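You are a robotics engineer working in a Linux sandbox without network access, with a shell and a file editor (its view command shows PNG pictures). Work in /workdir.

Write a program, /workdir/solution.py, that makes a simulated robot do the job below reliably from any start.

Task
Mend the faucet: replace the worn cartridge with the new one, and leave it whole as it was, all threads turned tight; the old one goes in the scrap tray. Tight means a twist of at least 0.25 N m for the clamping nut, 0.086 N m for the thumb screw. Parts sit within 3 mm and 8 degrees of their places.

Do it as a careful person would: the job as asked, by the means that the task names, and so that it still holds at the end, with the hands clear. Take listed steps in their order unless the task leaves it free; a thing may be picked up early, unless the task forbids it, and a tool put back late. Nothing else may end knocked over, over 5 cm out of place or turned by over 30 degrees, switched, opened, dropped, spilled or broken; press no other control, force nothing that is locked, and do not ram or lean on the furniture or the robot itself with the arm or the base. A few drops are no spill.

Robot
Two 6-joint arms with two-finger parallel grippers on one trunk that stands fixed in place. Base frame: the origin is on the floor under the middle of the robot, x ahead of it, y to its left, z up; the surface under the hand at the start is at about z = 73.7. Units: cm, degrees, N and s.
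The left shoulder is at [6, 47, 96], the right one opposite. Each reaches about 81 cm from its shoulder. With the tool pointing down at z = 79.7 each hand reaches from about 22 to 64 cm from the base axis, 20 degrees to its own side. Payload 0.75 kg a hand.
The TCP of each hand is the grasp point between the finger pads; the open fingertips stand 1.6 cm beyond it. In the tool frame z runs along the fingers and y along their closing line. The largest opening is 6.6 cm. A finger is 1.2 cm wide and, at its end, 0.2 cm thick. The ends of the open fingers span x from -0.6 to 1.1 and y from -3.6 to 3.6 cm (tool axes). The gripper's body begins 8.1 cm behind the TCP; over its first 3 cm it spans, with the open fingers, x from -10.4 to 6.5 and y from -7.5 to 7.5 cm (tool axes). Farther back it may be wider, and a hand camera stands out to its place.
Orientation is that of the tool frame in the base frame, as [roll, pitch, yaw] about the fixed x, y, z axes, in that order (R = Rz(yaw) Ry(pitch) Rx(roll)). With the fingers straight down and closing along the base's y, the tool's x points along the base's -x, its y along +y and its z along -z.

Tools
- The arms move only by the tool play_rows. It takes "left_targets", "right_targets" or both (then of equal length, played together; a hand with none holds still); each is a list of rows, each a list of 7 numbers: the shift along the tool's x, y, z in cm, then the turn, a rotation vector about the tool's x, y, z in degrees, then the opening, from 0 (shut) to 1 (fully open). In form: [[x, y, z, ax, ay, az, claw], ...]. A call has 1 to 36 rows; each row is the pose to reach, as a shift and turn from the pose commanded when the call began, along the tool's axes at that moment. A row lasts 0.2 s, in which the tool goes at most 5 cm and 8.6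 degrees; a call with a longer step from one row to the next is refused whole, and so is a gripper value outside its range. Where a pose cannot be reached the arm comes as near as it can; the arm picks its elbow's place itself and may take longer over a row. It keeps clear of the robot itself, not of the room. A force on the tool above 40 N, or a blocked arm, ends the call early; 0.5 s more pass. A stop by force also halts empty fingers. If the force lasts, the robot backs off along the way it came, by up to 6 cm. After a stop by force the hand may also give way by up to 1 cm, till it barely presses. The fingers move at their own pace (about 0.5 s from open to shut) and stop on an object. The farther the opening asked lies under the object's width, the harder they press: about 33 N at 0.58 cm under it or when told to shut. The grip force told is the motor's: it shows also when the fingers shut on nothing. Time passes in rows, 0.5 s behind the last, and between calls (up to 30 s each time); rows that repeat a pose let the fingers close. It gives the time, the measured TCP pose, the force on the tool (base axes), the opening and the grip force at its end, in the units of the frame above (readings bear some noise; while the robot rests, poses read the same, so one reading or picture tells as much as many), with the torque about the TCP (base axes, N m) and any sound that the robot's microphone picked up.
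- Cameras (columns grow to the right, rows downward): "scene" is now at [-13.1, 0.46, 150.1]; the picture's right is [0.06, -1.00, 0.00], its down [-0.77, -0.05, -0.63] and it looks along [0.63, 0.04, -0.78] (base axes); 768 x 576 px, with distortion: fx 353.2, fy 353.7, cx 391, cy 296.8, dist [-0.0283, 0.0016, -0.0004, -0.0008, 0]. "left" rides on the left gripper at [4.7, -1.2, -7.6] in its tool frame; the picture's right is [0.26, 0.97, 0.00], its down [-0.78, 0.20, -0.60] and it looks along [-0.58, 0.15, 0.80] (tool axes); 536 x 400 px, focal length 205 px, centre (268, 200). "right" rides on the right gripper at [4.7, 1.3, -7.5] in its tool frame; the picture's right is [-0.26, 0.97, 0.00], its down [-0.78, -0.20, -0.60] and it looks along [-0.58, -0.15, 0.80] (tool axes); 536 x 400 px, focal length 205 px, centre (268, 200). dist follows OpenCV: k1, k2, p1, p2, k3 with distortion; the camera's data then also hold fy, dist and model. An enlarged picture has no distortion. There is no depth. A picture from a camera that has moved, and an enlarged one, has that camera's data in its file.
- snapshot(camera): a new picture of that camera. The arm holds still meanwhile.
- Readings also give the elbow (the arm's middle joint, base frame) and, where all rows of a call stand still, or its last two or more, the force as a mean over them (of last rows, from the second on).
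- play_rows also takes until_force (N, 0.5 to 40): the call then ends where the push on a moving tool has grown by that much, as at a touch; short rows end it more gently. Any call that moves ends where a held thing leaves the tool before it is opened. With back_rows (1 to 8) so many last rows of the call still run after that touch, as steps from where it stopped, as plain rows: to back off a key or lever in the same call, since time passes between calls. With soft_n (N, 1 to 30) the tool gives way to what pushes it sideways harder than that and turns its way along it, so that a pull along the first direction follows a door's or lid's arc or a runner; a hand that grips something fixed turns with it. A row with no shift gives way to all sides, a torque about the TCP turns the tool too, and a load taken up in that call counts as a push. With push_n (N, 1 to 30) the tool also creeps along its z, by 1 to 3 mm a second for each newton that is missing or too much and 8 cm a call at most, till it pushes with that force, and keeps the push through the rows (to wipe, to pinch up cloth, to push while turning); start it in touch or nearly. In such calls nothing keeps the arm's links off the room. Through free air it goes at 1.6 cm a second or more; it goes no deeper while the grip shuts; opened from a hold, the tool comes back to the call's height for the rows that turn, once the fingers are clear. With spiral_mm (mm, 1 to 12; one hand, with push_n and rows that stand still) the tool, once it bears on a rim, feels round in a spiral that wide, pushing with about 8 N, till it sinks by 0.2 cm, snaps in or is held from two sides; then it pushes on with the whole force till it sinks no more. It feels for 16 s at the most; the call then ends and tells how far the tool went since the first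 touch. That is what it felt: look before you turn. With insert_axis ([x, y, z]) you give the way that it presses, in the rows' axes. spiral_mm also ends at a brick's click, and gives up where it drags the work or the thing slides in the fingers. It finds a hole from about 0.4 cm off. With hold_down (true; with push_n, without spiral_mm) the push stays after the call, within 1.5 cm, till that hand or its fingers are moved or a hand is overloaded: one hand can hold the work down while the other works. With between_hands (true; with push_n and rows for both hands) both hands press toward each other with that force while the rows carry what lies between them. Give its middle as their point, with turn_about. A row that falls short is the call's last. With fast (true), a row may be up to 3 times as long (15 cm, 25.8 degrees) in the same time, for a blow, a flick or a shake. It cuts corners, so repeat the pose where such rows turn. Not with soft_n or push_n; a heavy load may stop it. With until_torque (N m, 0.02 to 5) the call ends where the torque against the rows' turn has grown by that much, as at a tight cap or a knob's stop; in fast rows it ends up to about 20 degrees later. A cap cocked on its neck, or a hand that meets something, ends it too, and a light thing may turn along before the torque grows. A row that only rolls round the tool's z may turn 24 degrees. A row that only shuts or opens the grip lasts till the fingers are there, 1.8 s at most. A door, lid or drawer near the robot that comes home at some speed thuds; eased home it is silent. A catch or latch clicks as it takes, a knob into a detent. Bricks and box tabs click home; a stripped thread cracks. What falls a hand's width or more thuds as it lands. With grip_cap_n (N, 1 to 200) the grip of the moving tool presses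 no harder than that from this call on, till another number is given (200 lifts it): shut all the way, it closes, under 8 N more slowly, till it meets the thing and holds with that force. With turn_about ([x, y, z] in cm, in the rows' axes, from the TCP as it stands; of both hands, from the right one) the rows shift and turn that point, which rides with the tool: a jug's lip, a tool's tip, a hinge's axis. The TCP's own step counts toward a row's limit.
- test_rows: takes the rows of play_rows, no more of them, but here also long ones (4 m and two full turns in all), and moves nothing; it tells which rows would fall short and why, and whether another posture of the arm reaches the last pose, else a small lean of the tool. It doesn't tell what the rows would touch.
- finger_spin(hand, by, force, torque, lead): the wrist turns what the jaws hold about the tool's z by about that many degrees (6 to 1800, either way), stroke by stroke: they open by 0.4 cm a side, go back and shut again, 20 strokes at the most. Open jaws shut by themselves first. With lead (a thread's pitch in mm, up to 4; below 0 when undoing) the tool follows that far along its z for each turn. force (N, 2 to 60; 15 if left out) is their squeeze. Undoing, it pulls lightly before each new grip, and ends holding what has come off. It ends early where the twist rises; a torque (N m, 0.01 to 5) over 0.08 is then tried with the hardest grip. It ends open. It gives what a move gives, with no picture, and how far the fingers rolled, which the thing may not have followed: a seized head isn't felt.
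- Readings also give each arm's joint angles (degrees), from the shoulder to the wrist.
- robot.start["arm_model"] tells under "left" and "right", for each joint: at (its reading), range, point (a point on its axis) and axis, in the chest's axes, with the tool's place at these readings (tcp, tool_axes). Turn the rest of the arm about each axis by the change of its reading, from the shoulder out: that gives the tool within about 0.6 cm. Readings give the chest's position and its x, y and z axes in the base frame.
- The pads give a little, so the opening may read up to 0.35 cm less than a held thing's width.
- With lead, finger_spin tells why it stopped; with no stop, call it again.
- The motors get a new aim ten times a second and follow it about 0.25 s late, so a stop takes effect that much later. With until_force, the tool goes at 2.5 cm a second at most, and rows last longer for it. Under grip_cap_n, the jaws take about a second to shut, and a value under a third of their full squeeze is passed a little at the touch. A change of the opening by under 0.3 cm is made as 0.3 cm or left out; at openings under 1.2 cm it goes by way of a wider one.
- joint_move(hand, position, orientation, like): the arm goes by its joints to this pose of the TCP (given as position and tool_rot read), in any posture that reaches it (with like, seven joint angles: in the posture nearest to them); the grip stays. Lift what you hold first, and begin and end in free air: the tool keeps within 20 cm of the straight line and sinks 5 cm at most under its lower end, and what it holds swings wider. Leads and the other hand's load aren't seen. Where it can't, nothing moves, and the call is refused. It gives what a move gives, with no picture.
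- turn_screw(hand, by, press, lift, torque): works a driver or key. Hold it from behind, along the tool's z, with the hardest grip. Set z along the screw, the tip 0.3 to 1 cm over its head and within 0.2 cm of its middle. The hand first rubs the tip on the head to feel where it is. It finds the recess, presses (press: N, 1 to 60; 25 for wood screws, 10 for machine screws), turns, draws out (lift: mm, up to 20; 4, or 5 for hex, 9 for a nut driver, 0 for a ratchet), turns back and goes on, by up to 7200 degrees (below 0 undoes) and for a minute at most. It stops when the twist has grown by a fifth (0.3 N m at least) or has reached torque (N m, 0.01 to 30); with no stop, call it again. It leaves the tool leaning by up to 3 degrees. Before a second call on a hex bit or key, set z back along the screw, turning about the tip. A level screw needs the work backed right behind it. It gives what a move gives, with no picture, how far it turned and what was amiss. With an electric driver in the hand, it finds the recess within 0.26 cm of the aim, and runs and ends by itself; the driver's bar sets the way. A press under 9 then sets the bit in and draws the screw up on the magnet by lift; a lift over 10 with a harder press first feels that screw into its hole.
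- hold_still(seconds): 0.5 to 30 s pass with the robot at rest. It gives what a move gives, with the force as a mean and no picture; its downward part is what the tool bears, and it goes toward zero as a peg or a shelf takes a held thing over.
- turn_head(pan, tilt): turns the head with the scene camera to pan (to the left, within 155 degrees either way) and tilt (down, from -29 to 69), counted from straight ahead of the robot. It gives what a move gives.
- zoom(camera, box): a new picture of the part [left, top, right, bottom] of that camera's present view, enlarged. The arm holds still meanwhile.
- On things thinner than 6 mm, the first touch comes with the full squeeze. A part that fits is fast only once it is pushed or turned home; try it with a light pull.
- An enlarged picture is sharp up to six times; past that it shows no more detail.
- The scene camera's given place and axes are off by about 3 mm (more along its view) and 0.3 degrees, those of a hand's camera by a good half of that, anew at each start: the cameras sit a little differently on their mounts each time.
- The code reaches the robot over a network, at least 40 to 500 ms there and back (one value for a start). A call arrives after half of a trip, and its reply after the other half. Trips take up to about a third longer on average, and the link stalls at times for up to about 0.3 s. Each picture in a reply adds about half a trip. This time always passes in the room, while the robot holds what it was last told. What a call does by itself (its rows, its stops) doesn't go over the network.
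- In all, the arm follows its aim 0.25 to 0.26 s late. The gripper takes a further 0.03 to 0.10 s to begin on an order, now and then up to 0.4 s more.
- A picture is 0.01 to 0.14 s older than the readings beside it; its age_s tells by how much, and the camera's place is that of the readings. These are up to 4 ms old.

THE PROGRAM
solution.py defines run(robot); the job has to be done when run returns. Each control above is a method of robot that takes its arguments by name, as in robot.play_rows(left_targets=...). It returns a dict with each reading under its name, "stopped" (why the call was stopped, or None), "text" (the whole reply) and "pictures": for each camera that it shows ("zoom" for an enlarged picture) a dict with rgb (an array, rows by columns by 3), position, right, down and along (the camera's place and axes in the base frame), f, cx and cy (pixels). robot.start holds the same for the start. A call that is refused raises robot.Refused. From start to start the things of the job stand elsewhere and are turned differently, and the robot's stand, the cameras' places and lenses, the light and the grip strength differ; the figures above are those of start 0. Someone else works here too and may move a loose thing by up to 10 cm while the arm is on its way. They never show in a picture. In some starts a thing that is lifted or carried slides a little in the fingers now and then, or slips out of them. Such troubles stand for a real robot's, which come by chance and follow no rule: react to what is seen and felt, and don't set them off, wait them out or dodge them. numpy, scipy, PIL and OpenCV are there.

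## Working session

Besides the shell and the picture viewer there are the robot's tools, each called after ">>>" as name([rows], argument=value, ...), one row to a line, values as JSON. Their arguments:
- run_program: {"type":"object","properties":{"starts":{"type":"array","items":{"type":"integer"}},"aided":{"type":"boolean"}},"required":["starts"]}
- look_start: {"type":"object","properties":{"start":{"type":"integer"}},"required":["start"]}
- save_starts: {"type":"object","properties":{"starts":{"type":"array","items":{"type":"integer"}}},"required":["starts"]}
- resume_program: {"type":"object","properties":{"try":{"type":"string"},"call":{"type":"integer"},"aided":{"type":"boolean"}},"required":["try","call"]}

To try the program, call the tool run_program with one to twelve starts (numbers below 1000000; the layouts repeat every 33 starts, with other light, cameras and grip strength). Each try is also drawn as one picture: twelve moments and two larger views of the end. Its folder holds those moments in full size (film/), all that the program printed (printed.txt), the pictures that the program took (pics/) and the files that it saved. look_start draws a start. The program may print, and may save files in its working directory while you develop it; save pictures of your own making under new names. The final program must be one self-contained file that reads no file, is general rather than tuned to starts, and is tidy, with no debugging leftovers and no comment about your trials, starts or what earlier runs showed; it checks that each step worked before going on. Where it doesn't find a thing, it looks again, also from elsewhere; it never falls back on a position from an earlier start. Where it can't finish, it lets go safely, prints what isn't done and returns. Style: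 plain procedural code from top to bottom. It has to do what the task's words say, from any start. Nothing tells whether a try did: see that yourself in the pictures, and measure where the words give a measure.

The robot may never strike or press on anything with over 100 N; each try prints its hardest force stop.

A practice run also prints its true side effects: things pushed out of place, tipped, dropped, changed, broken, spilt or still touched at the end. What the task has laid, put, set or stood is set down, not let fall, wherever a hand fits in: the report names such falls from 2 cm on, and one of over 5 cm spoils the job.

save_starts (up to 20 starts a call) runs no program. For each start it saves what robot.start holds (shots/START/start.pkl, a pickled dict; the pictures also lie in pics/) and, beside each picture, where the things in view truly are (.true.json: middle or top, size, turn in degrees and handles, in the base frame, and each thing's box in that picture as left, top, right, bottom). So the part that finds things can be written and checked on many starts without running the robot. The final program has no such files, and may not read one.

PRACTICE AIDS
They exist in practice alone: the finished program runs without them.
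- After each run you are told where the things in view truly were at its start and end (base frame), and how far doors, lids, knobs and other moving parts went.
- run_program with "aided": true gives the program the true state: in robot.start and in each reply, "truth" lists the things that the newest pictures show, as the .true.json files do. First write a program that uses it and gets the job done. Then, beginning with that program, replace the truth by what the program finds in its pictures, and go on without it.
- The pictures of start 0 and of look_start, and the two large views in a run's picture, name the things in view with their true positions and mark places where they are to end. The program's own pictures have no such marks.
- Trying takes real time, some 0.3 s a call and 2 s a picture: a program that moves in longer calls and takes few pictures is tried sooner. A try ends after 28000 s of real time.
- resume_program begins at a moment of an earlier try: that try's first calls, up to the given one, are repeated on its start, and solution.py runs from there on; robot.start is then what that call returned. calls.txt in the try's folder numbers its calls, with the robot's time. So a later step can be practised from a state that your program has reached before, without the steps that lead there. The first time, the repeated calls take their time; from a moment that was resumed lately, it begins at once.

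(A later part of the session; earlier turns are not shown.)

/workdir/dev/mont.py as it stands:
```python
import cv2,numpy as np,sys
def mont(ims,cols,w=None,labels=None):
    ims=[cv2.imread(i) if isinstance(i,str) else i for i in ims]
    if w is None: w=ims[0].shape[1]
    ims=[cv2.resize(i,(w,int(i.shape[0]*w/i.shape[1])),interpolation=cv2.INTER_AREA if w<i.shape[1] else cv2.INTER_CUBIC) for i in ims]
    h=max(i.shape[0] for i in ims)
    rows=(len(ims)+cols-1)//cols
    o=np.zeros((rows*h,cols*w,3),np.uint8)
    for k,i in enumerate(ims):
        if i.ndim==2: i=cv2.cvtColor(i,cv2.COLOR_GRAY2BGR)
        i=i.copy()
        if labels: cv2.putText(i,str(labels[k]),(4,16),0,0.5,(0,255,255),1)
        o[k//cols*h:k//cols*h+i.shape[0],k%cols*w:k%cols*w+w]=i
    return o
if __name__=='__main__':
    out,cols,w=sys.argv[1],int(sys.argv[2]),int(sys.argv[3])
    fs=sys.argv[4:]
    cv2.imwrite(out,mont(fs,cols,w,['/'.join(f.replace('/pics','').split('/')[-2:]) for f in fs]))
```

```bash
cd /workdir && cat src/g_plan.py src/h_steps.py
```

```text
# ---------------------------------------------------------------- choosing grips and ways

ROUND = ("nut", "dome", "screw")
TIP = {"worn cartridge": 4.6, "new cartridge": 4.6, "nut": 0.55, "dome": 0.7, "lever": 0.45, "screw": 0.25}  # fingertips over the foot
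WIDTH = {"worn cartridge": 0.98, "new cartridge": 0.98, "nut": 4.42, "dome": 5.05, "lever": 3.8, "screw": 1.74}
LEANS = (0, 10, 18, 25, 32, 38, 44, 50, 58, 66)


def open_width(name):
    return min(WIDTH[name] + 2.2, FULL_WIDTH)


def grip_on(name, yaw, lean):
    """The tool's pose in the part's frame, with the middle of the pads on the part's axis."""
    height = TIP[name] + 0.6 * np.cos(np.radians(lean)) + 0.65 * abs(np.sin(np.radians(lean)))
    return pointing_down(UP * height, yaw, lean) @ frame([0, 0, -1])


def seat_of(job, name):
    return raised(job.faucet, SEAT[name])


def faucet_top(job):
    return points_of(faucet_shape(job.mounted), job.faucet)[:, 2].max()


def obstacles(job):
    return np.vstack([job.clutter] + [points_of(shape, pose) for shape, pose in known_things(job)])


def clearance(shape, pose, points):
    local = apply(inverse(pose), points).T
    return min((piece["planes"][:, :3] @ local + piece["planes"][:, 3:]).max(axis=0).min() for piece in shape if piece["planes"] is not None)


def strain(job, arm, hand, tool, points, rise):
    """How awkward it is to work at this pose and to rise from it; infinite where that can't be done."""
    if not (reaches(arm, tool) and reaches(arm, raised(tool, rise))):
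        return np.inf
    room = min(clearance(hand, raised(tool, height), points) for height in (0, rise / 2, rise))
    if room < 0.1 or apply(tool, np.vstack([piece["corners"] for piece in hand[2:]]))[:, 2].min() < job.faucet[2, 3] + 0.5:
        return np.inf
    angles, spread = angles_for(arm, tool), length((tool[:3, 3] - arm.shoulder)[:2])
    return (angles[5] / 110) ** 4 + (angles[3] / 45) ** 2 + (180 - tilt_of(tool)) / 20 + 1 / (room + 0.3) + 20 / angles[2] + (32 / spread) ** 6


def rise_from(job, name, pose):
    """How far the hand rises straight up from a part's place: clear of what lies under it where it sits on the faucet."""
    if length((pose - job.faucet)[:2, 3]) > 1:
        return 6.0
    return {"nut": 6.7, "dome": 7.0}.get(name, 3.2)


def easiest(job, arm, name, grip, poses, points):
    """Of these poses of a part, the one that is the easiest with this grip, as (strain, pose)."""
    hand = hand_shape(open_width(name))
    choices = [(strain(job, arm, hand, pose @ grip, points, rise_from(job, name, pose)), pose) for pose in poses]
    return min([(np.inf, None)] + choices, key=lambda item: item[0])


def plan_grip(job, arms, name, source, targets=None):
    """The arm and grip that take a part the most easily from source, and on to one of the targets if any are given."""
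    yaws = range(0, 360, 90) if "cartridge" in name else range(0, 360, 20)
    if name == "lever":
        yaws = [side + a for side in (0, 180) for a in range(-45, 46, 15)]
    points, best = obstacles(job), (np.inf, None)
    for lean in LEANS:
        for arm in arms if lean / (10 if targets else 20) < best[0] else ():
            for grip in [grip_on(name, yaw, lean) for yaw in yaws]:
                total = easiest(job, arm, name, grip, [source], points)[0]
                if targets and total < best[0]:
                    total += easiest(job, arm, name, grip, targets, points)[0]
                best = min(best, (total, (arm, grip)), key=lambda item: item[0])
    return best[1]


def plan_strokes(job, arm, name):
    """The least lean that leaves the hand room to turn a threaded part, and the yaws between which it can go."""
    seat, points = seat_of(job, name), obstacles(job)
    middle = round(heading_to(arm, seat[:3, 3]) - yaw_of(seat))
    choices = []
    for lean in LEANS:
        ends = [middle, middle]
        for end, way in enumerate((-5, 5)):
            while abs(ends[end] - middle) < 90 and easiest(job, arm, name, grip_on(name, ends[end] + way, lean), [seat], points)[0] < np.inf:
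                ends[end] += way
        choices.append((lean, *ends))
    if not any(high - low >= 20 for _, low, high in choices):
        raise Stuck(f"the hand has no room to turn the {name}")
    return max(choices, key=lambda item: min(item[2] - item[1], 100) - item[0] / 4)


def goals_of(job, name):
    """The poses in which a part may end: on its seat, or where the scrap tray has the most room."""
    place = seat_of(job, name)
    if name == "worn cartridge":
        spots = apply(job.tray, [[x, y, 0.4] for x in (0, -2.5, 2.5) for y in (0, -1, 1)])
        place = frame(spots[np.minimum(KDTree(obstacles(job)[len(job.clutter):, :2]).query(spots[:, :2])[0], 4.5).argmax()])
    return [place @ upright(0, yaw) for yaw in (range(0, 360, 20) if name in (*ROUND, "worn cartridge") else (0,))]


def free_spots(job, arm, toward):
    """Poses on bare table, well apart from other things, in which the arm can set down what it holds; the best first."""
    points, footprint = obstacles(job), points_of(SHAPE[arm.held], np.eye(4))
    gaps = np.minimum(ndimage.distance_transform_edt(job.bare) * CELL + 1, KDTree(points[:, :2]).query(GRID[..., :2])[0])
    places, rooms = GRID[::3, ::3].reshape(-1, 3) + UP * job.faucet[2, 3], gaps[::3, ::3].ravel()
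    costs = np.linalg.norm((places - toward)[:, :2], axis=1) / 10 + 50 / np.clip(rooms, 1, 9)
    for index in [index for index in costs.argsort() if rooms[index] > 3]:
        facing = heading_to(arm, places[index]) - yaw_of(inverse(arm.hold)) + 180
        poses = [upright(places[index], facing + yaw) for yaw in range(-90, 91, 30)]
        poses = [pose for pose in poses if at_places(gaps, apply(pose, footprint)).min() > 1.5]
        choices = [easiest(job, arm, arm.held, inverse(arm.hold), [pose], points) for pose in poses]
        yield from (pose for effort, pose in sorted(choices, key=lambda item: item[0])[:3] if effort < 7)


def no_lower_than(arm, pose, level):
    """The pose raised to this level, and drawn in as far as the arm's length then asks."""
    pose, inward = raised(pose, max(level - pose[2, 3], 0)), np.r_[arm.shoulder[:2] - pose[:2, 3], 0]
    while angles_for(arm, pose)[2] < 15:
        pose = frame(0.3 * inward / length(inward)) @ pose
    return pose


def way_across(arm, start, goal, level):
    """The tool's way up to this level, across by the joints, and down to the goal."""
    ends = [no_lower_than(arm, pose, level) for pose in (start, goal)]
    first, last = (angles_for(arm, pose) for pose in ends)
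    count = int(max(length((ends[1] - ends[0])[:3, 3]) / 3, abs(last - first).max() / 12)) + 2
    across = [true_pose(arm, first + (last - first) * share, arm.errors) for share in (1 - np.cos(np.linspace(0, np.pi, count + 1))) / 2]
    return between(start, ends[0], 3, 10), [no_lower_than(arm, pose, level) for pose in across], between(ends[1], goal, 3, 10)


def travel(job, arm, goal):
    """Go to the goal, crossing at the lowest level on which the hand and its load pass well clear of everything."""
    start, points = tool_pose(arm), obstacles(job)
    bodies = [(hand_shape(arm.width), np.eye(4))] + ([(shape_of(job, arm.held), arm.hold)] if arm.held else [])
    hang = max(pose[2, 3] - points_of(shape, pose @ at)[:, 2].min() for shape, at in bodies for pose in (start, goal))
    for level in job.faucet[2, 3] + hang + np.arange(7.5, 29):
        up, across, down = way_across(arm, start, goal, level)
        if all(clearance(shape, pose @ at, points) > 1.5 for pose in across for shape, at in bodies):
            break
    if not follow(arm, up + across[1:] + down):
        raise Mishap("the arm met something on its way")


def rest_pose(arm):
    return pointing_down(arm.shoulder + [24, 0, 14])


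def park(job, arm):
    if length((tool_pose(arm) - rest_pose(arm))[:3, 3]) > 5:
        travel(job, arm, rest_pose(arm))


def calibrate(job, arm):
    """Look at the faucet from as near as is safe, with the wrist rolled in three ways."""
    centre, hand, points = apply(job.faucet, UP * 16), hand_shape(FULL_WIDTH), obstacles(job)
    for roll in (0, -60, 60, -30, 30, 0):
        nearest = 9 if arm.sightings else 13
        poses = [pointing_down(centre, heading_to(arm, centre), lean) @ frame([0, 0, -distance], turn([0, 0, roll]))
                 for distance in range(nearest, 40, 3) for lean in LEANS]
        poses = [pose for pose in poses if reaches(arm, raised(pose, 1)) and clearance(hand, pose, points) > nearest / 4]
        if poses and len(arm.sightings) < 3:
            travel(job, arm, poses[0])
            sight(job, arm)
    if arm is job.worker and len(arm.sightings) < 2:
        raise Stuck("the hand's camera doesn't make out the faucet")


def take_turn(job, arm):
    """Make way for this arm, and get to know it if it hasn't worked yet."""
    for other in job.arms.values():
        if other is not arm:
            park(job, other)
    if not arm.sightings:
        calibrate(job, arm)


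def look_around(job, place):
    """Views of the table: by the head with the arms out of the way, then by the hands, from near this place outward."""
    for arm in job.arms.values():
        park(job, arm)
    for aside in (0, -30, 30):
        yield scene_view(job, pan_to(place) + aside)
    if job.faucet is None:
        return
    spots = sorted([[x, y] for x in (24, 40, 56) for y in range(-40, 61, 20)], key=lambda spot: length(spot - place[:2]))
    for spot in [place[:2]] + spots:
        hand, points = hand_shape(FULL_WIDTH), obstacles(job)
        choices = [(arm, upright([*spot, job.faucet[2, 3] + height], heading_to(arm, spot)) @ pointing_down([-back, 0, 0], 0, lean))
                   for back in (3, 10) for arm in (job.worker, job.helper) for lean in (0, 15, 30) for height in (19, 26)]
        for arm, pose in [(arm, pose) for arm, pose in choices if not arm.held and reaches(arm, pose) and clearance(hand, pose, points) > 2.5][:1]:
            take_turn(job, arm)
            travel(job, arm, pose)
            yield hand_view(arm)


# ---------------------------------------------------------------- handling the parts

ENTRY = {"new cartridge": 1.96, "nut": 2.1, "dome": 2.8, "lever": 1.95, "screw": 1.2}  # over its seat, a part meets a narrow fit
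CAUGHT = {"new cartridge": 1.3, "nut": 0.75, "dome": 0.8, "lever": 0.7, "screw": 0.6}  # under this height it has entered that fit
PUSHES = {"new cartridge": (0, 3, 6, 9, 12, 16), "dome": (0, 4, 8, 12, 16, 20), "lever": (0, 2, 4)}
PITCH = {"nut": 0.15, "screw": 0.07}


def height_over(arm, pose):
    return (tool_pose(arm) @ arm.hold - pose)[2, 3]


def grasp(arm, name, pose, force=200):
    set_grip(arm, 0, force)
    show(arm, "grasp " + name)  # dev
    if abs(arm.width - WIDTH[name] + 0.1) > 0.4:
        set_grip(arm, open_width(name))
        raise Mishap(f"the fingers didn't get hold of the {name}")
    arm.held, arm.hold = name, inverse(tool_pose(arm)) @ pose


def release(arm):
    move(arm, tool_pose(arm), push=0)
    set_grip(arm, open_width(arm.held))
    arm.held = None


def light_step(arm):
    """How far past a touch the hand may be sent down for it to bear on with some 6 N."""
    return float(np.clip(6 * np.radians(leverage(arm, arm.angles) ** 2 / STIFFNESS).sum(), 0.25, 0.7))


def work_down(arm, target, twist, push=0):
    """Let the held part down by one step toward the target, twisting it to and fro; gives how far it sank."""
    before = height_over(arm, target)
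    goal = raised(target, before - light_step(arm))
    path = between(tool_pose(arm), goal @ inverse(arm.hold), 0.3, 5)
    if twist:
        path += [goal @ upright(0, twist * a) @ inverse(arm.hold) for a in (0.6, 1, 0.4, -0.4, -1, -0.4, 0.4, 0.7, 0, -0.5, 0)]
    follow(arm, path, push)
    print("      down", twist, push, (tool_pose(arm) @ arm.hold - target)[:3, 3], arm.robot.last[arm.side + "_force"], TRUTH.get(TRUE_NAME[arm.held], {}).get("centre"))  # dev
    return before - height_over(arm, target)


def lower(arm, target, floor, twist=0):
    """Let the held part down till it bears on something or is only floor cm over the target."""
    while height_over(arm, target) > floor:
        if work_down(arm, target, 0) < 0.3 * light_step(arm) and (not twist or work_down(arm, target, twist) < 0.12):
            break


def reach_mounted(job, arm, name, grip):
    tool = seat_of(job, name) @ grip
    above = raised(tool, max(faucet_top(job) + 1.2 - seat_of(job, name)[2, 3] - TIP[name], 2))
    take_turn(job, arm)
    set_grip(arm, FULL_WIDTH)
    travel(job, arm, above)
    sight(job, arm)
    set_grip(arm, open_width(name))
    settle(arm, above, 0.2)
    move(arm, tool, 1.0)
    settle(arm, tool, 0.12)


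def swivel(arm, seat, name, lean, first, last, push=None, rate=20):
    count = int(np.ceil(abs(last - first) / (rate if lean == 0 else min(rate, 8))))
    return follow(arm, [seat @ grip_on(name, yaw, lean) for yaw in np.linspace(first, last, count + 1)[1:]], push)


def comes_free(arm, pull=0):
    """Try the held part with a pull."""
    before = tool_pose(arm)
    move(arm, raised(before, 0.7), 0.3, push=-pull)
    show(arm, "pulled %d %.2f" % (pull, (tool_pose(arm) - before)[2, 3])); tr(TRUE_NAME[arm.held])  # dev
    return (tool_pose(arm) - before)[2, 3] > 0.3


def unscrew(job, arm, name):
    """Undo a thread stroke by stroke; ends with the free part in the fingers."""
    lean, low, high = plan_strokes(job, arm, name)
    print("strokes", name, lean, low, high)  # dev
    reach_mounted(job, arm, name, grip_on(name, low, lean))
    turns, seat = 0, seat_of(job, name)
    while turns < 8:
        grasp(arm, name, seat)
        turns += (high - low) / 360
        seat = raised(seat_of(job, name), min(turns, 3.4) * PITCH[name])
        swivel(arm, seat, name, lean, low, high, 0, 15)
        show(arm, "turned %.2f" % turns); tr(TRUE_NAME[name])  # dev
        if turns > 3.3 and comes_free(arm):
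            return
        release(arm)
        swivel(arm, seat, name, lean, high, low)
        settle(arm, seat @ grip_on(name, low, lean), 0.15)
    raise Stuck(f"the {name} doesn't come undone")


def take_off(job, arm, name):
    """Free a part and draw it straight up off the faucet."""
    seat = seat_of(job, name)
    if name == "nut":
        unscrew(job, arm, name)
    else:
        plan = name == "worn cartridge" and plan_grip(job, [arm], name, seat, goals_of(job, name)) or plan_grip(job, [arm], name, seat)
        if not plan:
            raise Stuck(f"the {name} is out of reach")
        reach_mounted(job, arm, name, plan[1])
        grasp(arm, name, seat)
        if not any(comes_free(arm, pull) for pull in (0, 5, 10, 15, 20, 25)):
            release(arm)
            raise Mishap(f"the {name} doesn't come off")
    del job.mounted[job.mounted.index(name):]
    seat = upright(seat[:3, 3], yaw_of(tool_pose(arm) @ arm.hold))
    for pull in (0, 0, 0, 5, 10, 15):
        if height_over(arm, seat) < 1.5:
            move(arm, raised(seat, height_over(arm, seat) + 1.2) @ inverse(arm.hold), 0.4, push=-pull)
    move(arm, raised(seat, faucet_top(job) + 1.2 - seat[2, 3]) @ inverse(arm.hold), 0.6, push=0)
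    check_hold(job, arm)
    tr(TRUE_NAME[name])  # dev


def set_down(job, arm, target):
    name = arm.held
    travel(job, arm, raised(target, 3.5) @ inverse(arm.hold))
    check_hold(job, arm)
    move(arm, raised(target, 0.9) @ inverse(arm.hold), 0.8)
    lower(arm, target, -2)
    pose = tool_pose(arm) @ arm.hold
    release(arm)
    job.loose[name] = upright(pose[:3, 3], yaw_of(pose))
    print("set down", name, pose[:3, 3]); tr(TRUE_NAME[name])  # dev
    move(arm, raised(tool_pose(arm), 4), 1.0)


def pick_up(job, arm, name, grip):
    expected = job.loose[name]
    take_turn(job, arm)
    set_grip(arm, FULL_WIDTH)
    travel(job, arm, raised(expected @ grip, 5.5))
    for height, span in ((4, 70), (0, 30)):
        if not look_at_loose(job, arm, name, span):
            job.last_seen = job.loose.pop(name)[:3, 3]
            raise Mishap(f"the {name} is no longer where it was")
        if length((job.loose[name] - expected)[:2, 3]) > 2.5 or length(turn_of(inverse(expected) @ job.loose[name])) > 25:
            raise Mishap(f"the {name} lies otherwise than it seemed")
        if height:
            set_grip(arm, open_width(name))
            settle(arm, raised(job.loose[name] @ grip, height), 0.25)
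            move(arm, raised(job.loose[name] @ grip, 0.5), 1.0)
    settle(arm, job.loose[name] @ grip, 0.12)
    grasp(arm, name, job.loose[name])
    del job.loose[name]
    move(arm, raised(tool_pose(arm), 3), 0.8, push=0)
    check_hold(job, arm)
    tr(TRUE_NAME[name])  # dev


def insert(job, arm, target):
    """Bring the held part down onto the faucet till it has entered its fit, feeling round in a spiral if need be."""
    name = arm.held
    travel(job, arm, raised(target, faucet_top(job) + 1.0 - target[2, 3]) @ inverse(arm.hold))
    check_hold(job, arm)
    settle(arm, raised(target, faucet_top(job) + 0.6 - target[2, 3]) @ inverse(arm.hold), 0.15)
    for attempt in range(12):
        aside = frame(0.13 * np.sqrt(max(attempt - 1, 0)) * turn([0, 0, 137.5 * attempt])[0]) @ target
        settle(arm, raised(aside, ENTRY[name] + 0.45) @ inverse(arm.hold))
        lower(arm, aside, 0.15, 10 if name in ROUND else 6)
        print("   insert", name, attempt, "%.2f" % height_over(arm, target)); tr(TRUE_NAME[name])  # dev
        if height_over(arm, target) < CAUGHT[name]:
            return
        move(arm, raised(aside, ENTRY[name] + 0.45) @ inverse(arm.hold), 0.5, push=0)
        check_hold(job, arm)
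    raise Mishap(f"the {name} doesn't go in")


def put_on(job, arm, target):
    name = arm.held
    insert(job, arm, target)
    for push in PUSHES.get(name, ()):
        work_down(arm, target, 5, push)
        if height_over(arm, target) < 0.1 and name != "dome":
            break
    release(arm)
    job.mounted += [name, "screw"] if name == "lever" and job.screw_in_lever else [name]
    tr(TRUE_NAME[name])  # dev
    move(arm, raised(tool_pose(arm), 3), 1.0)


def twist_of(arm):
    """The torque that the hand puts on the held part about the faucet's axis, clockwise."""
    readings = [note(arm, arm.robot.hold_still(seconds=0.5))[arm.side + "_torque"] for _ in range(2)]
    return np.mean(readings, axis=0)


def screw_in(job, arm, name):
    lean, low, high = plan_strokes(job, arm, name)
    print("strokes", name, lean, low, high)  # dev
    reach_mounted(job, arm, name, raised(grip_on(name, high, lean), 3 * PITCH[name]))
    turns, seat = 0, raised(seat_of(job, name), 3 * PITCH[name])
    while turns < 3.7:
        grasp(arm, name, seat, {"nut": 16, "screw": 12}[name])
        yaw = high
        while yaw > low:
            stroke = min(yaw - low, max((2.5 - turns) * 360, 45))
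            turns += stroke / 360
            seat = raised(seat_of(job, name), max(3 - turns, 0) * PITCH[name])
            swivel(arm, seat, name, lean, yaw, yaw - stroke, 3, 15)
            yaw -= stroke
            show(arm, "in %.2f lag %s" % (turns, (TRACE[-1][4] - TRACE[-1][5]))); tr(TRUE_NAME[name])  # dev
        release(arm)
        swivel(arm, seat, name, lean, yaw, high)
        settle(arm, seat @ grip_on(name, high, lean), 0.15)
    checkpoint(job, "snug " + name)  # dev
    move(arm, raised(tool_pose(arm), 2), 1.0)
```

```bash
cd /workdir && cat src/i_job.py dev/x8.py dev/wrap.py dev/common.py dev/mk.py dev/sub.py
```

```text
# ---------------------------------------------------------------- the job

def survey(job):
    """Find the faucet, the leaflet, the bare table and the scrap tray."""
    for view in look_around(job, np.array([38, 9, ROUGH_LEVEL])):
        if job.faucet is None:
            job.faucet = find_faucet(job, view)
            if job.faucet is None:
                continue
            job.worker, job.helper = sorted(job.arms.values(), key=lambda arm: length((arm.shoulder - job.faucet[:3, 3])[:2]))
            job.leaflet = find_leaflet(job, view)
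            job.bare, job.clutter = map_table(job, view)
        job.tray = find_tray(job, view)
        if job.tray is not None:
            return
    raise Stuck("the faucet isn't to be found" if job.faucet is None else "the scrap tray isn't to be found")


def locate(job, name):
    for view in look_around(job, job.last_seen):
        pose = find_part(job, view, name, job.last_seen)
        if pose is not None:
            job.loose[name] = pose
            if name == "new cartridge" and name in TRUTH: job.loose[name] = upright(pose[:3, 3], yaw_of(true_loose(name)))  # dev
            job.clutter = map_table(job, view)[1]
            return
    raise Stuck(f"the {name} isn't to be found")


def fetch(job, name, arms, goals):
    """Get a part into a hand, if possible so that one of these arms can take it on to a goal; gives the arm that has it."""
    for arm in job.arms.values():
        if arm.held == name:
            return arm
    if name in job.mounted:
        take_off(job, job.worker, name)
        return job.worker
    if name not in job.loose:
        locate(job, name)
    plan = plan_grip(job, arms, name, job.loose[name], goals) or plan_grip(job, job.arms.values(), name, job.loose[name])
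    if not plan:
        raise Stuck(f"the {name} lies out of reach")
    pick_up(job, plan[0], name, plan[1])
    return plan[0]


def lay_aside(job, name):
    if name in job.mounted or job.worker.held == name:
        arm = fetch(job, name, [job.worker], None)
        spot = next(free_spots(job, arm, (job.faucet[:3, 3] + arm.shoulder + [40, 0, 0]) / 2), None)
        if spot is None:
            raise Stuck(f"there is no room for the {name}")
        set_down(job, arm, spot)
    elif name not in job.loose:
        locate(job, name)
    return True


def deliver(job, name):
    """Take a part to its goal, or else to a place from which it can be taken there; tells whether it has arrived."""
    arms = list(job.arms.values()) if name == "worn cartridge" else [job.worker]
    goals = goals_of(job, name)
    arm = fetch(job, name, arms, goals)
    goal = easiest(job, arm, name, inverse(arm.hold), goals, obstacles(job))[1] if any(arm is other for other in arms) else None
    if goal is None:
        for spot in free_spots(job, arm, [28, 0, 0]):
            if plan_grip(job, arms, name, spot, goals):
                set_down(job, arm, spot)
                return False
        raise Stuck(f"the {name} can't be brought to its place")
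    if name == "worn cartridge":
        set_down(job, arm, goal)
    else:
        put_on(job, arm, goal)
        park(job, arm)
        seat_error(job, name)
    return True


def loosen(job, name):
    arm = job.worker
    unscrew(job, arm, name)
    move(arm, raised(tool_pose(arm), -0.5), 0.3, push=0)
    release(arm)
    return True


def tighten(job, name):
    screw_in(job, job.worker, name)
    park(job, job.worker)
    seat_error(job, name)
    return True


def persist(job, step, name):
    """Try a step till it has worked."""
    for _ in range(10):
        try:
            checkpoint(job, step.__name__ + " " + name)  # dev
            if step(job, name):
                return
        except Mishap as mishap:
            print(f"Trying again: {mishap}.")
            tell("[%d] MISHAP %s" % (len(LOG) + BASE, mishap))  # dev
            for arm in job.arms.values():
                if arm.held and arm.width < WIDTH[arm.held] * 0.6:
                    arm.held, job.last_seen = None, tool_pose(arm)[:3, 3]
    raise Stuck("too many tries failed")


STEPS = [(loosen, "screw"), (lay_aside, "lever"), (lay_aside, "dome"), (lay_aside, "nut"), (deliver, "worn cartridge"),
         (deliver, "new cartridge"), (deliver, "nut"), (tighten, "nut"), (deliver, "dome"), (deliver, "lever"), (tighten, "screw")]


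def new_job(robot):
    return SimpleNamespace(robot=robot, arms={side: make_arm(robot, side) for side in ("left", "right")}, worker=None, helper=None,
                           faucet=None, tray=None, leaflet=None, bare=None, clutter=np.zeros((0, 3)), loose={}, done=0,
                           mounted=["worn cartridge", "nut", "dome", "lever", "screw"], screw_in_lever=True, last_seen=np.array([24, 3, ROUGH_LEVEL]))


def prepare(job):
    for arm in job.arms.values():
        swing_to(arm, rest_pose(arm))
    survey(job)
    locate(job, "new cartridge")
def verdict(job):
    try:
        job.robot.turn_head(pan=5, tilt=55); job.robot.snapshot(camera='scene')
    except Exception: pass
def main(robot):
    if BASE: job = restore(robot)
    else:
        job = new_job(robot); prepare(job)
    while job.done < len(STEPS):
        persist(job, *STEPS[job.done]); job.done += 1
    tell('t', robot.last['t'])

# ================= dev wrapper
import pickle, time, base64, traceback
np.set_printoptions(precision=2, suppress=True, linewidth=200)
LOG = []; TRACE = []; TRUTH = {}; CHECK = {}
import builtins
OUT = []
def print(*a): OUT.append(' '.join(str(x) for x in a))
def tell(*a): print(*a); builtins.print(*a)
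class Logged:
    def __init__(s, robot):
        s._r = robot; s.start = robot.start; s.Refused = robot.Refused; s.last = robot.start
        for t in robot.start.get('truth') or []: TRUTH[t['name']] = t
    def __getattr__(s, name):
        def f(**kw):
            r = getattr(s._r, name)(**kw)
            for t in r.get('truth') or []: TRUTH[t['name']] = t
            if 'left_position' in r: s.last = r
            LOG.append((name, kw, {k: v for k, v in r.items() if k != 'pictures'}, {c: {k: v for k, v in p.items() if k != 'rgb'} for c, p in r.get('pictures', {}).items()}))
            if r.get('stopped') or 'heard' in r.get('text', ''):
                print('   [%d] %s' % (len(LOG) + BASE, name), (r.get('stopped') or '')[:90], [l for l in r['text'].split('\n') if 'heard' in l])
            return r
        return f
def tr(*names):
    for n in names:
        t = TRUTH.get(n)
        if t: print('     true', n, t['centre'], t.get('yaw'), t.get('tilt'), t.get('foot_top_z'))
def show(arm, tag=''):
    r = arm.robot.last; T = tool_pose(arm)
    print('[%d]' % (len(LOG) + BASE), tag, 't', r['t'], T[:3, 3], 'z', T[:3, 2][:2] * 57.3, 'yaw %.1f' % wrap(yaw_of(T) + 180), 'F', r.get(arm.side + '_mean force', r[arm.side + '_force']), 'T', r[arm.side + '_torque'], 'w', arm.width, r[arm.side + '_grasp_force'])
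FITS = []
def keep(p, shape, pose, covers, tag):
    e = outline(p, shape, pose, covers)
    FITS.append((len(LOG), tag, project(p, apply(pose, e[:, :3])).astype(np.float32), pose))
def checkpoint(job, tag=''):
    arms = job.arms.values(); rob = job.robot
    for a in [job, *arms]: a.robot = None
    views = [a.view for a in arms]
    for a in arms: a.view = None
    CHECK[len(LOG) + BASE] = pickle.dumps(job)
    for a, v in zip(arms, views): a.view = v
    for a in [job, *arms]: a.robot = rob
    print('== checkpoint', len(LOG) + BASE, tag)
def restore(robot):
    job = pickle.loads(base64.b64decode(STATE))
    for a in [job, *job.arms.values()]: a.robot = robot
    for a in job.arms.values(): a.view = dict(rgb=np.zeros((400, 536, 3)), f=205, cx=268, cy=200)
    return job
def run(robot):
    LOG.clear(); OUT.clear(); TRACE.clear(); TRUTH.clear(); CHECK.clear(); FITS.clear(); t0 = time.time()
    try: main(Logged(robot))
    except Exception: tell(traceback.format_exc()[-900:])
    finally:
        pickle.dump(LOG, open('log.pkl', 'wb')); pickle.dump(FITS, open('fits.pkl', 'wb')); pickle.dump(TRACE, open('trace.pkl', 'wb')); pickle.dump(CHECK, open('check.pkl', 'wb'))
        open('dev.txt', 'w').write('\n'.join(OUT) + '\n')
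        tell('calls', len(LOG), 'pictures', sum(len(l[3]) for l in LOG), 'real %.0f s' % (time.time() - t0))
TRUE_NAME = {'screw': 'thumb screw', 'lever': 'faucet lever', 'dome': 'dome shroud', 'nut': 'clamping nut', 'worn cartridge': 'worn cartridge', 'new cartridge': 'new cartridge'}
def true_faucet():
    d = TRUTH['dome shroud']
    return upright([*d['centre'][:2], d['foot_top_z'][0] - 13.4], d['yaw'] + 90)
def true_loose(n):
    d = TRUTH[n]
    return upright([*d['centre'][:2], d['foot_top_z'][0]], d['yaw'] + 90)
"""python3 dev/mk.py dev/xN.py [try call]  -> solution.py"""
import sys,glob,pickle,base64
src=''.join(open(f).read() for f in sorted(glob.glob('/workdir/src/*.py')))
src=src.replace('def run(robot):','def real_run(robot):')
src+=open('/workdir/dev/wrap.py').read()
if len(sys.argv)>2:
    c=int(sys.argv[3]); src+='BASE=%d\nSTATE=%r\n'%(c,base64.b64encode(pickle.load(open('/workdir/runs/%s/check.pkl'%sys.argv[2],'rb'))[c]))
else: src+='BASE=0\n'
src+=open('/workdir/dev/common.py').read()+open(sys.argv[1]).read()
open('/workdir/solution.py','w').write(src)
compile(src,'s','exec')
def sub(path, old, new, count=1):
    path='/workdir/'+path
    s=open(path).read()
    assert old in s, (path, old)
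    open(path,'w').write(s.replace(old,new,count))
def redef(path, name, new):
    """replace a top-level function"""
    import re
    path='/workdir/'+path
    s=open(path).read()
    m=re.search(r'^def %s\(.*?(?=^\S|\Z)'%name, s, re.S|re.M)
    assert m, name
    tail='\n\n' if m.end()<len(s) else ''
    open(path,'w').write(s[:m.start()]+(new.strip('\n')+'\n'+tail if new else '')+s[m.end():])
```

View /workdir/start0/pics/000_scene.png

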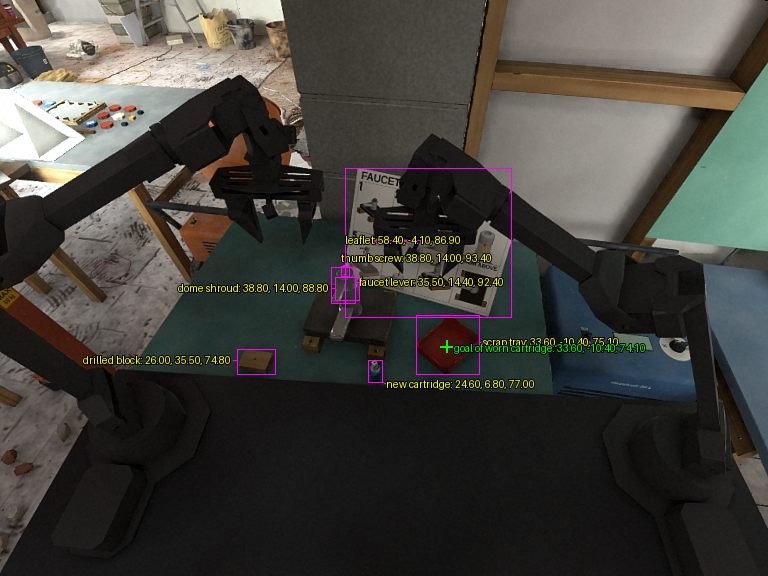

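```bash
cd /workdir && ls runs | tail -20 && cat dev/x9.py dev/x10.py dev/all.py dev/sim.py dev/fits.py && ls runs/025_start5 && cp -r src src_backup_1
```

```text
021_start1
021_start13
021_start7
022_start0
022_start13
022_start7
023_start13
024_start16
024_start25
024_start28
024_start3
024_start4
024_start58
025_start0
025_start5
026_start0
027_start0
028_start0
029_start0
030_start0
def main(robot):
    job = restore(robot); arm = job.worker; name = job.mounted[-1]; robot.snapshot(camera=arm.side)
    lean, low, high = plan_strokes(job, arm, name); seat = seat_of(job, name); y = high
    for f in (22, 200, 200):
        grasp(arm, name, seat, f)
        for k in range(7):
            d = 2 if k < 2 else 4 if name == 'nut' else 7
            swivel(arm, seat, name, lean, y, y - d, 0, 3); y -= d
            T = [arm.torque[2]] + [robot.hold_still(seconds=0.5)[arm.side + '_torque'][2] for _ in range(2)]
            tell(f, y - high, np.array(T), '%.2f' % (TRACE[-1][4] - TRACE[-1][5])[5], robot.last[arm.side + '_grasp_force'], TRUTH[TRUE_NAME[name]]['yaw'])
        release(arm); settle(arm, seat @ grip_on(name, y, lean), 0.15)
def main(robot):
    job = restore(robot); L = job.worker; job.leaflet = None
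    job.faucet = job.faucet @ upright(0, 180)
    view = scene_view(job, 0); park(job, L); view = scene_view(job, 0); job.leaflet = find_leaflet(job, view)
    for ys, zs in (((0, 10), (12, 23)), ((-10, 0), (12, 23)), ((0, 21), (0, 12))):
        close_up(robot, 'scene', view.whole, apply(inverse(view.camera) @ job.leaflet, [[z * .51, y, z] for y in ys for z in zs]), 0)
    n = 'new cartridge'
    pick_up(job, L, n, plan_grip(job, [L], n, job.loose[n])[1])
    travel(job, L, pointing_down([30, 5, 112], -60))
    swing_to(L, pointing_down([30, 2, 112], -80, 95))
    swing_to(job.helper, pointing_down([30, -14, 112], 80, 75))
    hand_close_up(job.helper, SHAPE[n], seen_from(job.helper, tool_pose(L) @ L.hold), 30)
import glob,sys
sys.path.insert(0,'/workdir/dev')
TRACE=[]
for f in sorted(glob.glob('/workdir/src/*.py')): exec(compile(open(f).read(),f,'exec'))
from dl import load,rgb
from truth import truth,start
import pickle,time,os
from mont import mont
def draw(p,items,scale=2,gain=1.3):
    im=cv2.resize(cv2.convertScaleAbs(p['rgb'][:,:,::-1],alpha=gain),None,fx=scale,fy=scale,interpolation=cv2.INTER_CUBIC)
    for shape,pose,covers,col in items:
        e=outline(p,shape,pose,covers)
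        for u in project(p,apply(pose,e[:,:3])): cv2.circle(im,tuple(int(round(x*16)) for x in (u*scale-.5)),14,col,-1,cv2.LINE_AA,4)
    return im
def sheet(ims,out,cols=3,width=640):
    ims=[cv2.resize(i,(width,int(width*.75)),interpolation=cv2.INTER_AREA) for i in ims]
    while len(ims)%cols: ims.append(ims[0]*0)
    cv2.imwrite(out,np.vstack([np.hstack(ims[i:i+cols]) for i in range(0,len(ims),cols)]))
def label(im,t): cv2.putText(im,t,(5,22),0,.7,(0,255,255),2); return im
def readpose(r,h): return frame(r[h+'_position'],Rotation.from_euler('xyz',r[h+'_tool_rot'],degrees=True).as_matrix())
"""offline check of the planning alone: python3 dev/sim.py [starts]"""
exec(open('/workdir/dev/all.py').read())
import builtins
LOG=[];BASE=0;TRUTH={};TRUE_NAME={k:k for k in SHAPE}
def nop(*a,**k): pass
print=tr=show=keep=checkpoint=nop; tell=builtins.print
EV=[]
def play(arm,aims):
    arm.angles=joint_angles(arm,aims[-1]); arm.aim=aims[-1]
    for a in aims:
        q=joint_angles(arm,a)
        if (q<arm.limits[0]).any() or (q>arm.limits[1]).any() or q[2]<5 or q[4]<8:
            if not EV or not EV[-1].startswith('LIM'): EV.append('LIM%s'%q.round())
    return True
def follow(arm,path,push=None): return play(arm,path)
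def swing_to(arm,pose): play(arm,[pose])
def set_grip(arm,o,force=200): arm.opening=arm.width=o
def grasp(arm,name,pose,force=200):
    arm.held,arm.hold,arm.width=name,inverse(tool_pose(arm))@pose,WIDTH[name]
    e='%s:%s%d'%(name[:3],arm.side[0].upper(),round(180-tilt_of(tool_pose(arm))))
    if not EV or EV[-1]!=e: EV.append(e)
def sight(job,arm): arm.sightings.append(0); return True
def check_hold(job,arm): return True
def look_at_loose(*a): return True
def seat_error(*a): return 0,0
def lower(arm,target,floor,twist=0): move(arm,target@inverse(arm.hold))
def work_down(*a): return 0
_ps=plan_strokes
def plan_strokes(*a):
    r=_ps(*a); EV.append('(%d)'%(r[2]-r[1])); return r
_sd=set_down
def set_down(job,arm,t):
    EV.append('@%.0f,%.0f'%tuple(t[:2,3])); _sd(job,arm,t)
def setup(s):
    T=truth(s); job=new_job(SimpleNamespace(start=start(s)))
    d=T.get('dome shroud')
    if not d or 'new cartridge' not in T or 'scrap' not in T: return None
    job.faucet=F=upright([*d['centre'][:2], d['foot_top_z'][0] - 13.4], d['yaw'] + 90)
    c=T['new cartridge']; job.loose['new cartridge']=upright([*c['centre'][:2],F[2,3]],c['yaw']+90)
    job.tray=upright([*T['scrap']['top'][:2],F[2,3]],T['scrap']['yaw'])
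    l=T.get('leaflet'); job.leaflet=upright([*l['centre'][:2],F[2,3]],l['yaw']+90)@frame([-8.6,0,0]) if l else F@frame([13,-16,0])
    job.worker, job.helper = sorted(job.arms.values(), key=lambda arm: length((arm.shoulder - job.faucet[:3, 3])[:2]))
    G=apply(inverse(F),GRID); Lf=apply(inverse(job.leaflet),GRID); Tr=apply(inverse(job.tray),GRID)
    job.bare=(GRID[...,0]>24.5)&(G[...,0]>-21)&(G[...,1]<45)&(G[...,1]>-45)&~((abs(G[...,0]-3)<14)&(abs(G[...,1])<11.5))&~((abs(G[...,0]+15)<3)&(abs(G[...,1]-20)<4))&~((Lf[...,0]>-1)&(abs(Lf[...,1])<22))&~((abs(Tr[...,0])<7)&(abs(Tr[...,1])<6))
    for arm in job.arms.values(): swing_to(arm,rest_pose(arm))
    return job
if __name__=='__main__':
  for s in [int(a) for a in sys.argv[1:]] or sorted(int(x) for x in os.listdir('/workdir/shots')):
    job=setup(s)
    if not job: continue
    EV.clear(); t0=time.time()
    try:
        for step,name in STEPS:
            if step.__name__!='tighten': persist(job,step,name)
    except Stuck as e: EV.append('STUCK %s'%e)
    tell(s,'%.0f'%length((job.worker.shoulder-job.faucet[:3,3])[:2]),' '.join(EV),'%.0fs'%(time.time()-t0))
"""python3 dev/fits.py run [filter] [first] [count] -> tmp/a.png"""
exec(open('/workdir/dev/all.py').read())
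run=sys.argv[1]; P={p['call']:p for p in load(run).values()}; ims=[]
import re
Fs=[f for f in pickle.load(open(f'/workdir/runs/{run}/fits.pkl','rb')) if re.search(sys.argv[2] if len(sys.argv)>2 else '','%d %s'%f[:2])]
a=int(sys.argv[3]) if len(sys.argv)>3 else 0; n=int(sys.argv[4]) if len(sys.argv)>4 else 12
for c,tag,U,pose in Fs[a:][:n]:
    c=max(k for k in P if k<=c)
    im=cv2.convertScaleAbs(cv2.imread(P[c]['file']),alpha=1.3); im=cv2.resize(im,None,fx=2,fy=2)
    for u in U: cv2.circle(im,tuple(int(round(x*16)) for x in (u*2-.5)),22,(0,255,0),-1,cv2.LINE_AA,4)
    cv2.putText(im,'%d %s'%(c,tag),(5,40),0,1.4,(0,255,255),3); ims.append(im)
print(len(Fs)); sheet(ims,'/workdir/tmp/a.png',min(4,len(ims)),440 if len(ims)>3 else 600)
calls.txt
check.pkl
dev.txt
film
film.png
fits.pkl
log.pkl
pics
printed.txt
solution.py
trace.pkl
```

```bash
cd /workdir && for r in 026 027 028 029; do echo == $r; head -24 runs/${r}_start0/printed.txt | cut -c1-100; done
```

```text
== 026
16 -2 [np.float64(0.13), 0.11, 0.07] 0.53 14.2 -160.0
16 -4 [np.float64(0.14), 0.13, 0.11] 0.48 14.1 -160.0
16 -11 [np.float64(0.06), 0.1, 0.07] 0.86 14.6 -161.0
16 -18 [np.float64(0.16), 0.09, 0.1] 1.00 14.2 -161.0
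16 -25 [np.float64(0.14), 0.11, 0.1] 0.71 14.5 -161.0
16 -32 [np.float64(0.08), 0.08, 0.06] 0.55 14.1 -161.0
16 -39 [np.float64(0.17), 0.12, 0.12] 0.81 14.2 -161.0
22 -41 [np.float64(0.18), 0.09, 0.14] 0.92 19.4 -162.0
22 -43 [np.float64(0.17), 0.17, 0.11] 0.96 19.2 -162.0
22 -50 [np.float64(0.12), 0.15, 0.11] 1.07 19.2 -163.0
22 -57 [np.float64(0.07), 0.07, 0.08] 0.62 18.1 -163.0
22 -64 [np.float64(0.15), 0.14, 0.16] 1.04 19.1 -163.0
22 -71 [np.float64(0.19), 0.14, 0.16] 1.15 19.4 -164.0
22 -78 [np.float64(0.06), 0.09, 0.09] 0.53 19.3 -164.0
200 -80 [np.float64(0.1), 0.06, 0.03] 0.80 32.5 -164.0
200 -82 [np.float64(0.13), 0.07, 0.08] 0.74 32.7 -164.0
200 -89 [np.float64(0.21), 0.16, 0.17] 1.48 32.8 -165.0
200 -96 [np.float64(0.24), 0.23, 0.18] 1.74 32.4 -169.0
200 -103 [np.float64(0.27), 0.26, 0.22] 1.15 32.9 -171.0
200 -110 [np.float64(0.1), 0.09, 0.07] 0.56 33.0 -171.0
200 -117 [np.float64(0.2), 0.17, 0.19] 1.49 32.8 -172.0
200 -119 [np.float64(0.22), 0.22, 0.21] 1.66 32.8 -172.0
200 -121 [np.float64(0.26), 0.19, 0.16] 1.58 33.7 -172.0
200 -128 [np.float64(0.23), 0.19, 0.17] 1.25 33.0 -173.0
== 027
Traceback (most recent call last):
  File "solution.py", line 1357, in run
    try: main(Logged(robot))
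         ~~~~^^^^^^^^^^^^^^^
  File "solution.py", line 1381, in main
    tell(f, y - high, np.array(T), '%.2f' % (TRACE[-1][4] - TRACE[-1][5])[5], robot.last[arm.side + 
                                                                                                    
KeyError: 'clamping nut'

calls 4 pictures 0 real 8 s
== 028
22 -2 [0.17 0.17 0.15] 1.10 19.3 -93.0
22 -4 [0.3  0.3  0.29] 2.19 18.4 -93.0
22 -8 [0.44 0.41 0.4 ] 2.64 17.8 -93.0
22 -12 [0.38 0.41 0.35] 2.30 19.3 -93.0
22 -16 [0.16 0.14 0.14] 0.63 19.0 -93.0
22 -20 [0.31 0.27 0.32] 1.59 17.8 -93.0
22 -24 [0.36 0.41 0.38] 2.29 18.1 -94.0
200 -26 [0.27 0.29 0.3 ] 1.62 33.0 -94.0
200 -28 [0.42 0.38 0.37] 2.47 32.2 -94.0
200 -32 [0.68 0.63 0.59] 3.69 32.9 -94.0
200 -36 [0.81 0.77 0.74] 4.85 33.1 -95.0
200 -40 [0.67 0.69 0.68] 3.81 32.9 -96.0
200 -44 [0.34 0.37 0.33] 2.07 32.9 -96.0
200 -48 [0.52 0.52 0.53] 2.89 32.3 -96.0
200 -50 [0.2  0.22 0.23] 1.49 32.9 -96.0
200 -52 [0.36 0.33 0.33] 1.89 32.3 -96.0
200 -56 [0.58 0.59 0.53] 3.56 32.5 -97.0
200 -60 [0.84 0.79 0.76] 4.54 32.9 -97.0
200 -64 [0.7  0.65 0.66] 4.09 33.5 -98.0
200 -68 [0.61 0.38 0.42] 3.15 32.6 -98.0
200 -72 [0.59 0.59 0.55] 3.41 32.5 -99.0
calls 77 pictures 1 real 113 s
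== 029
calls 17 pictures 10 real 14 s
```

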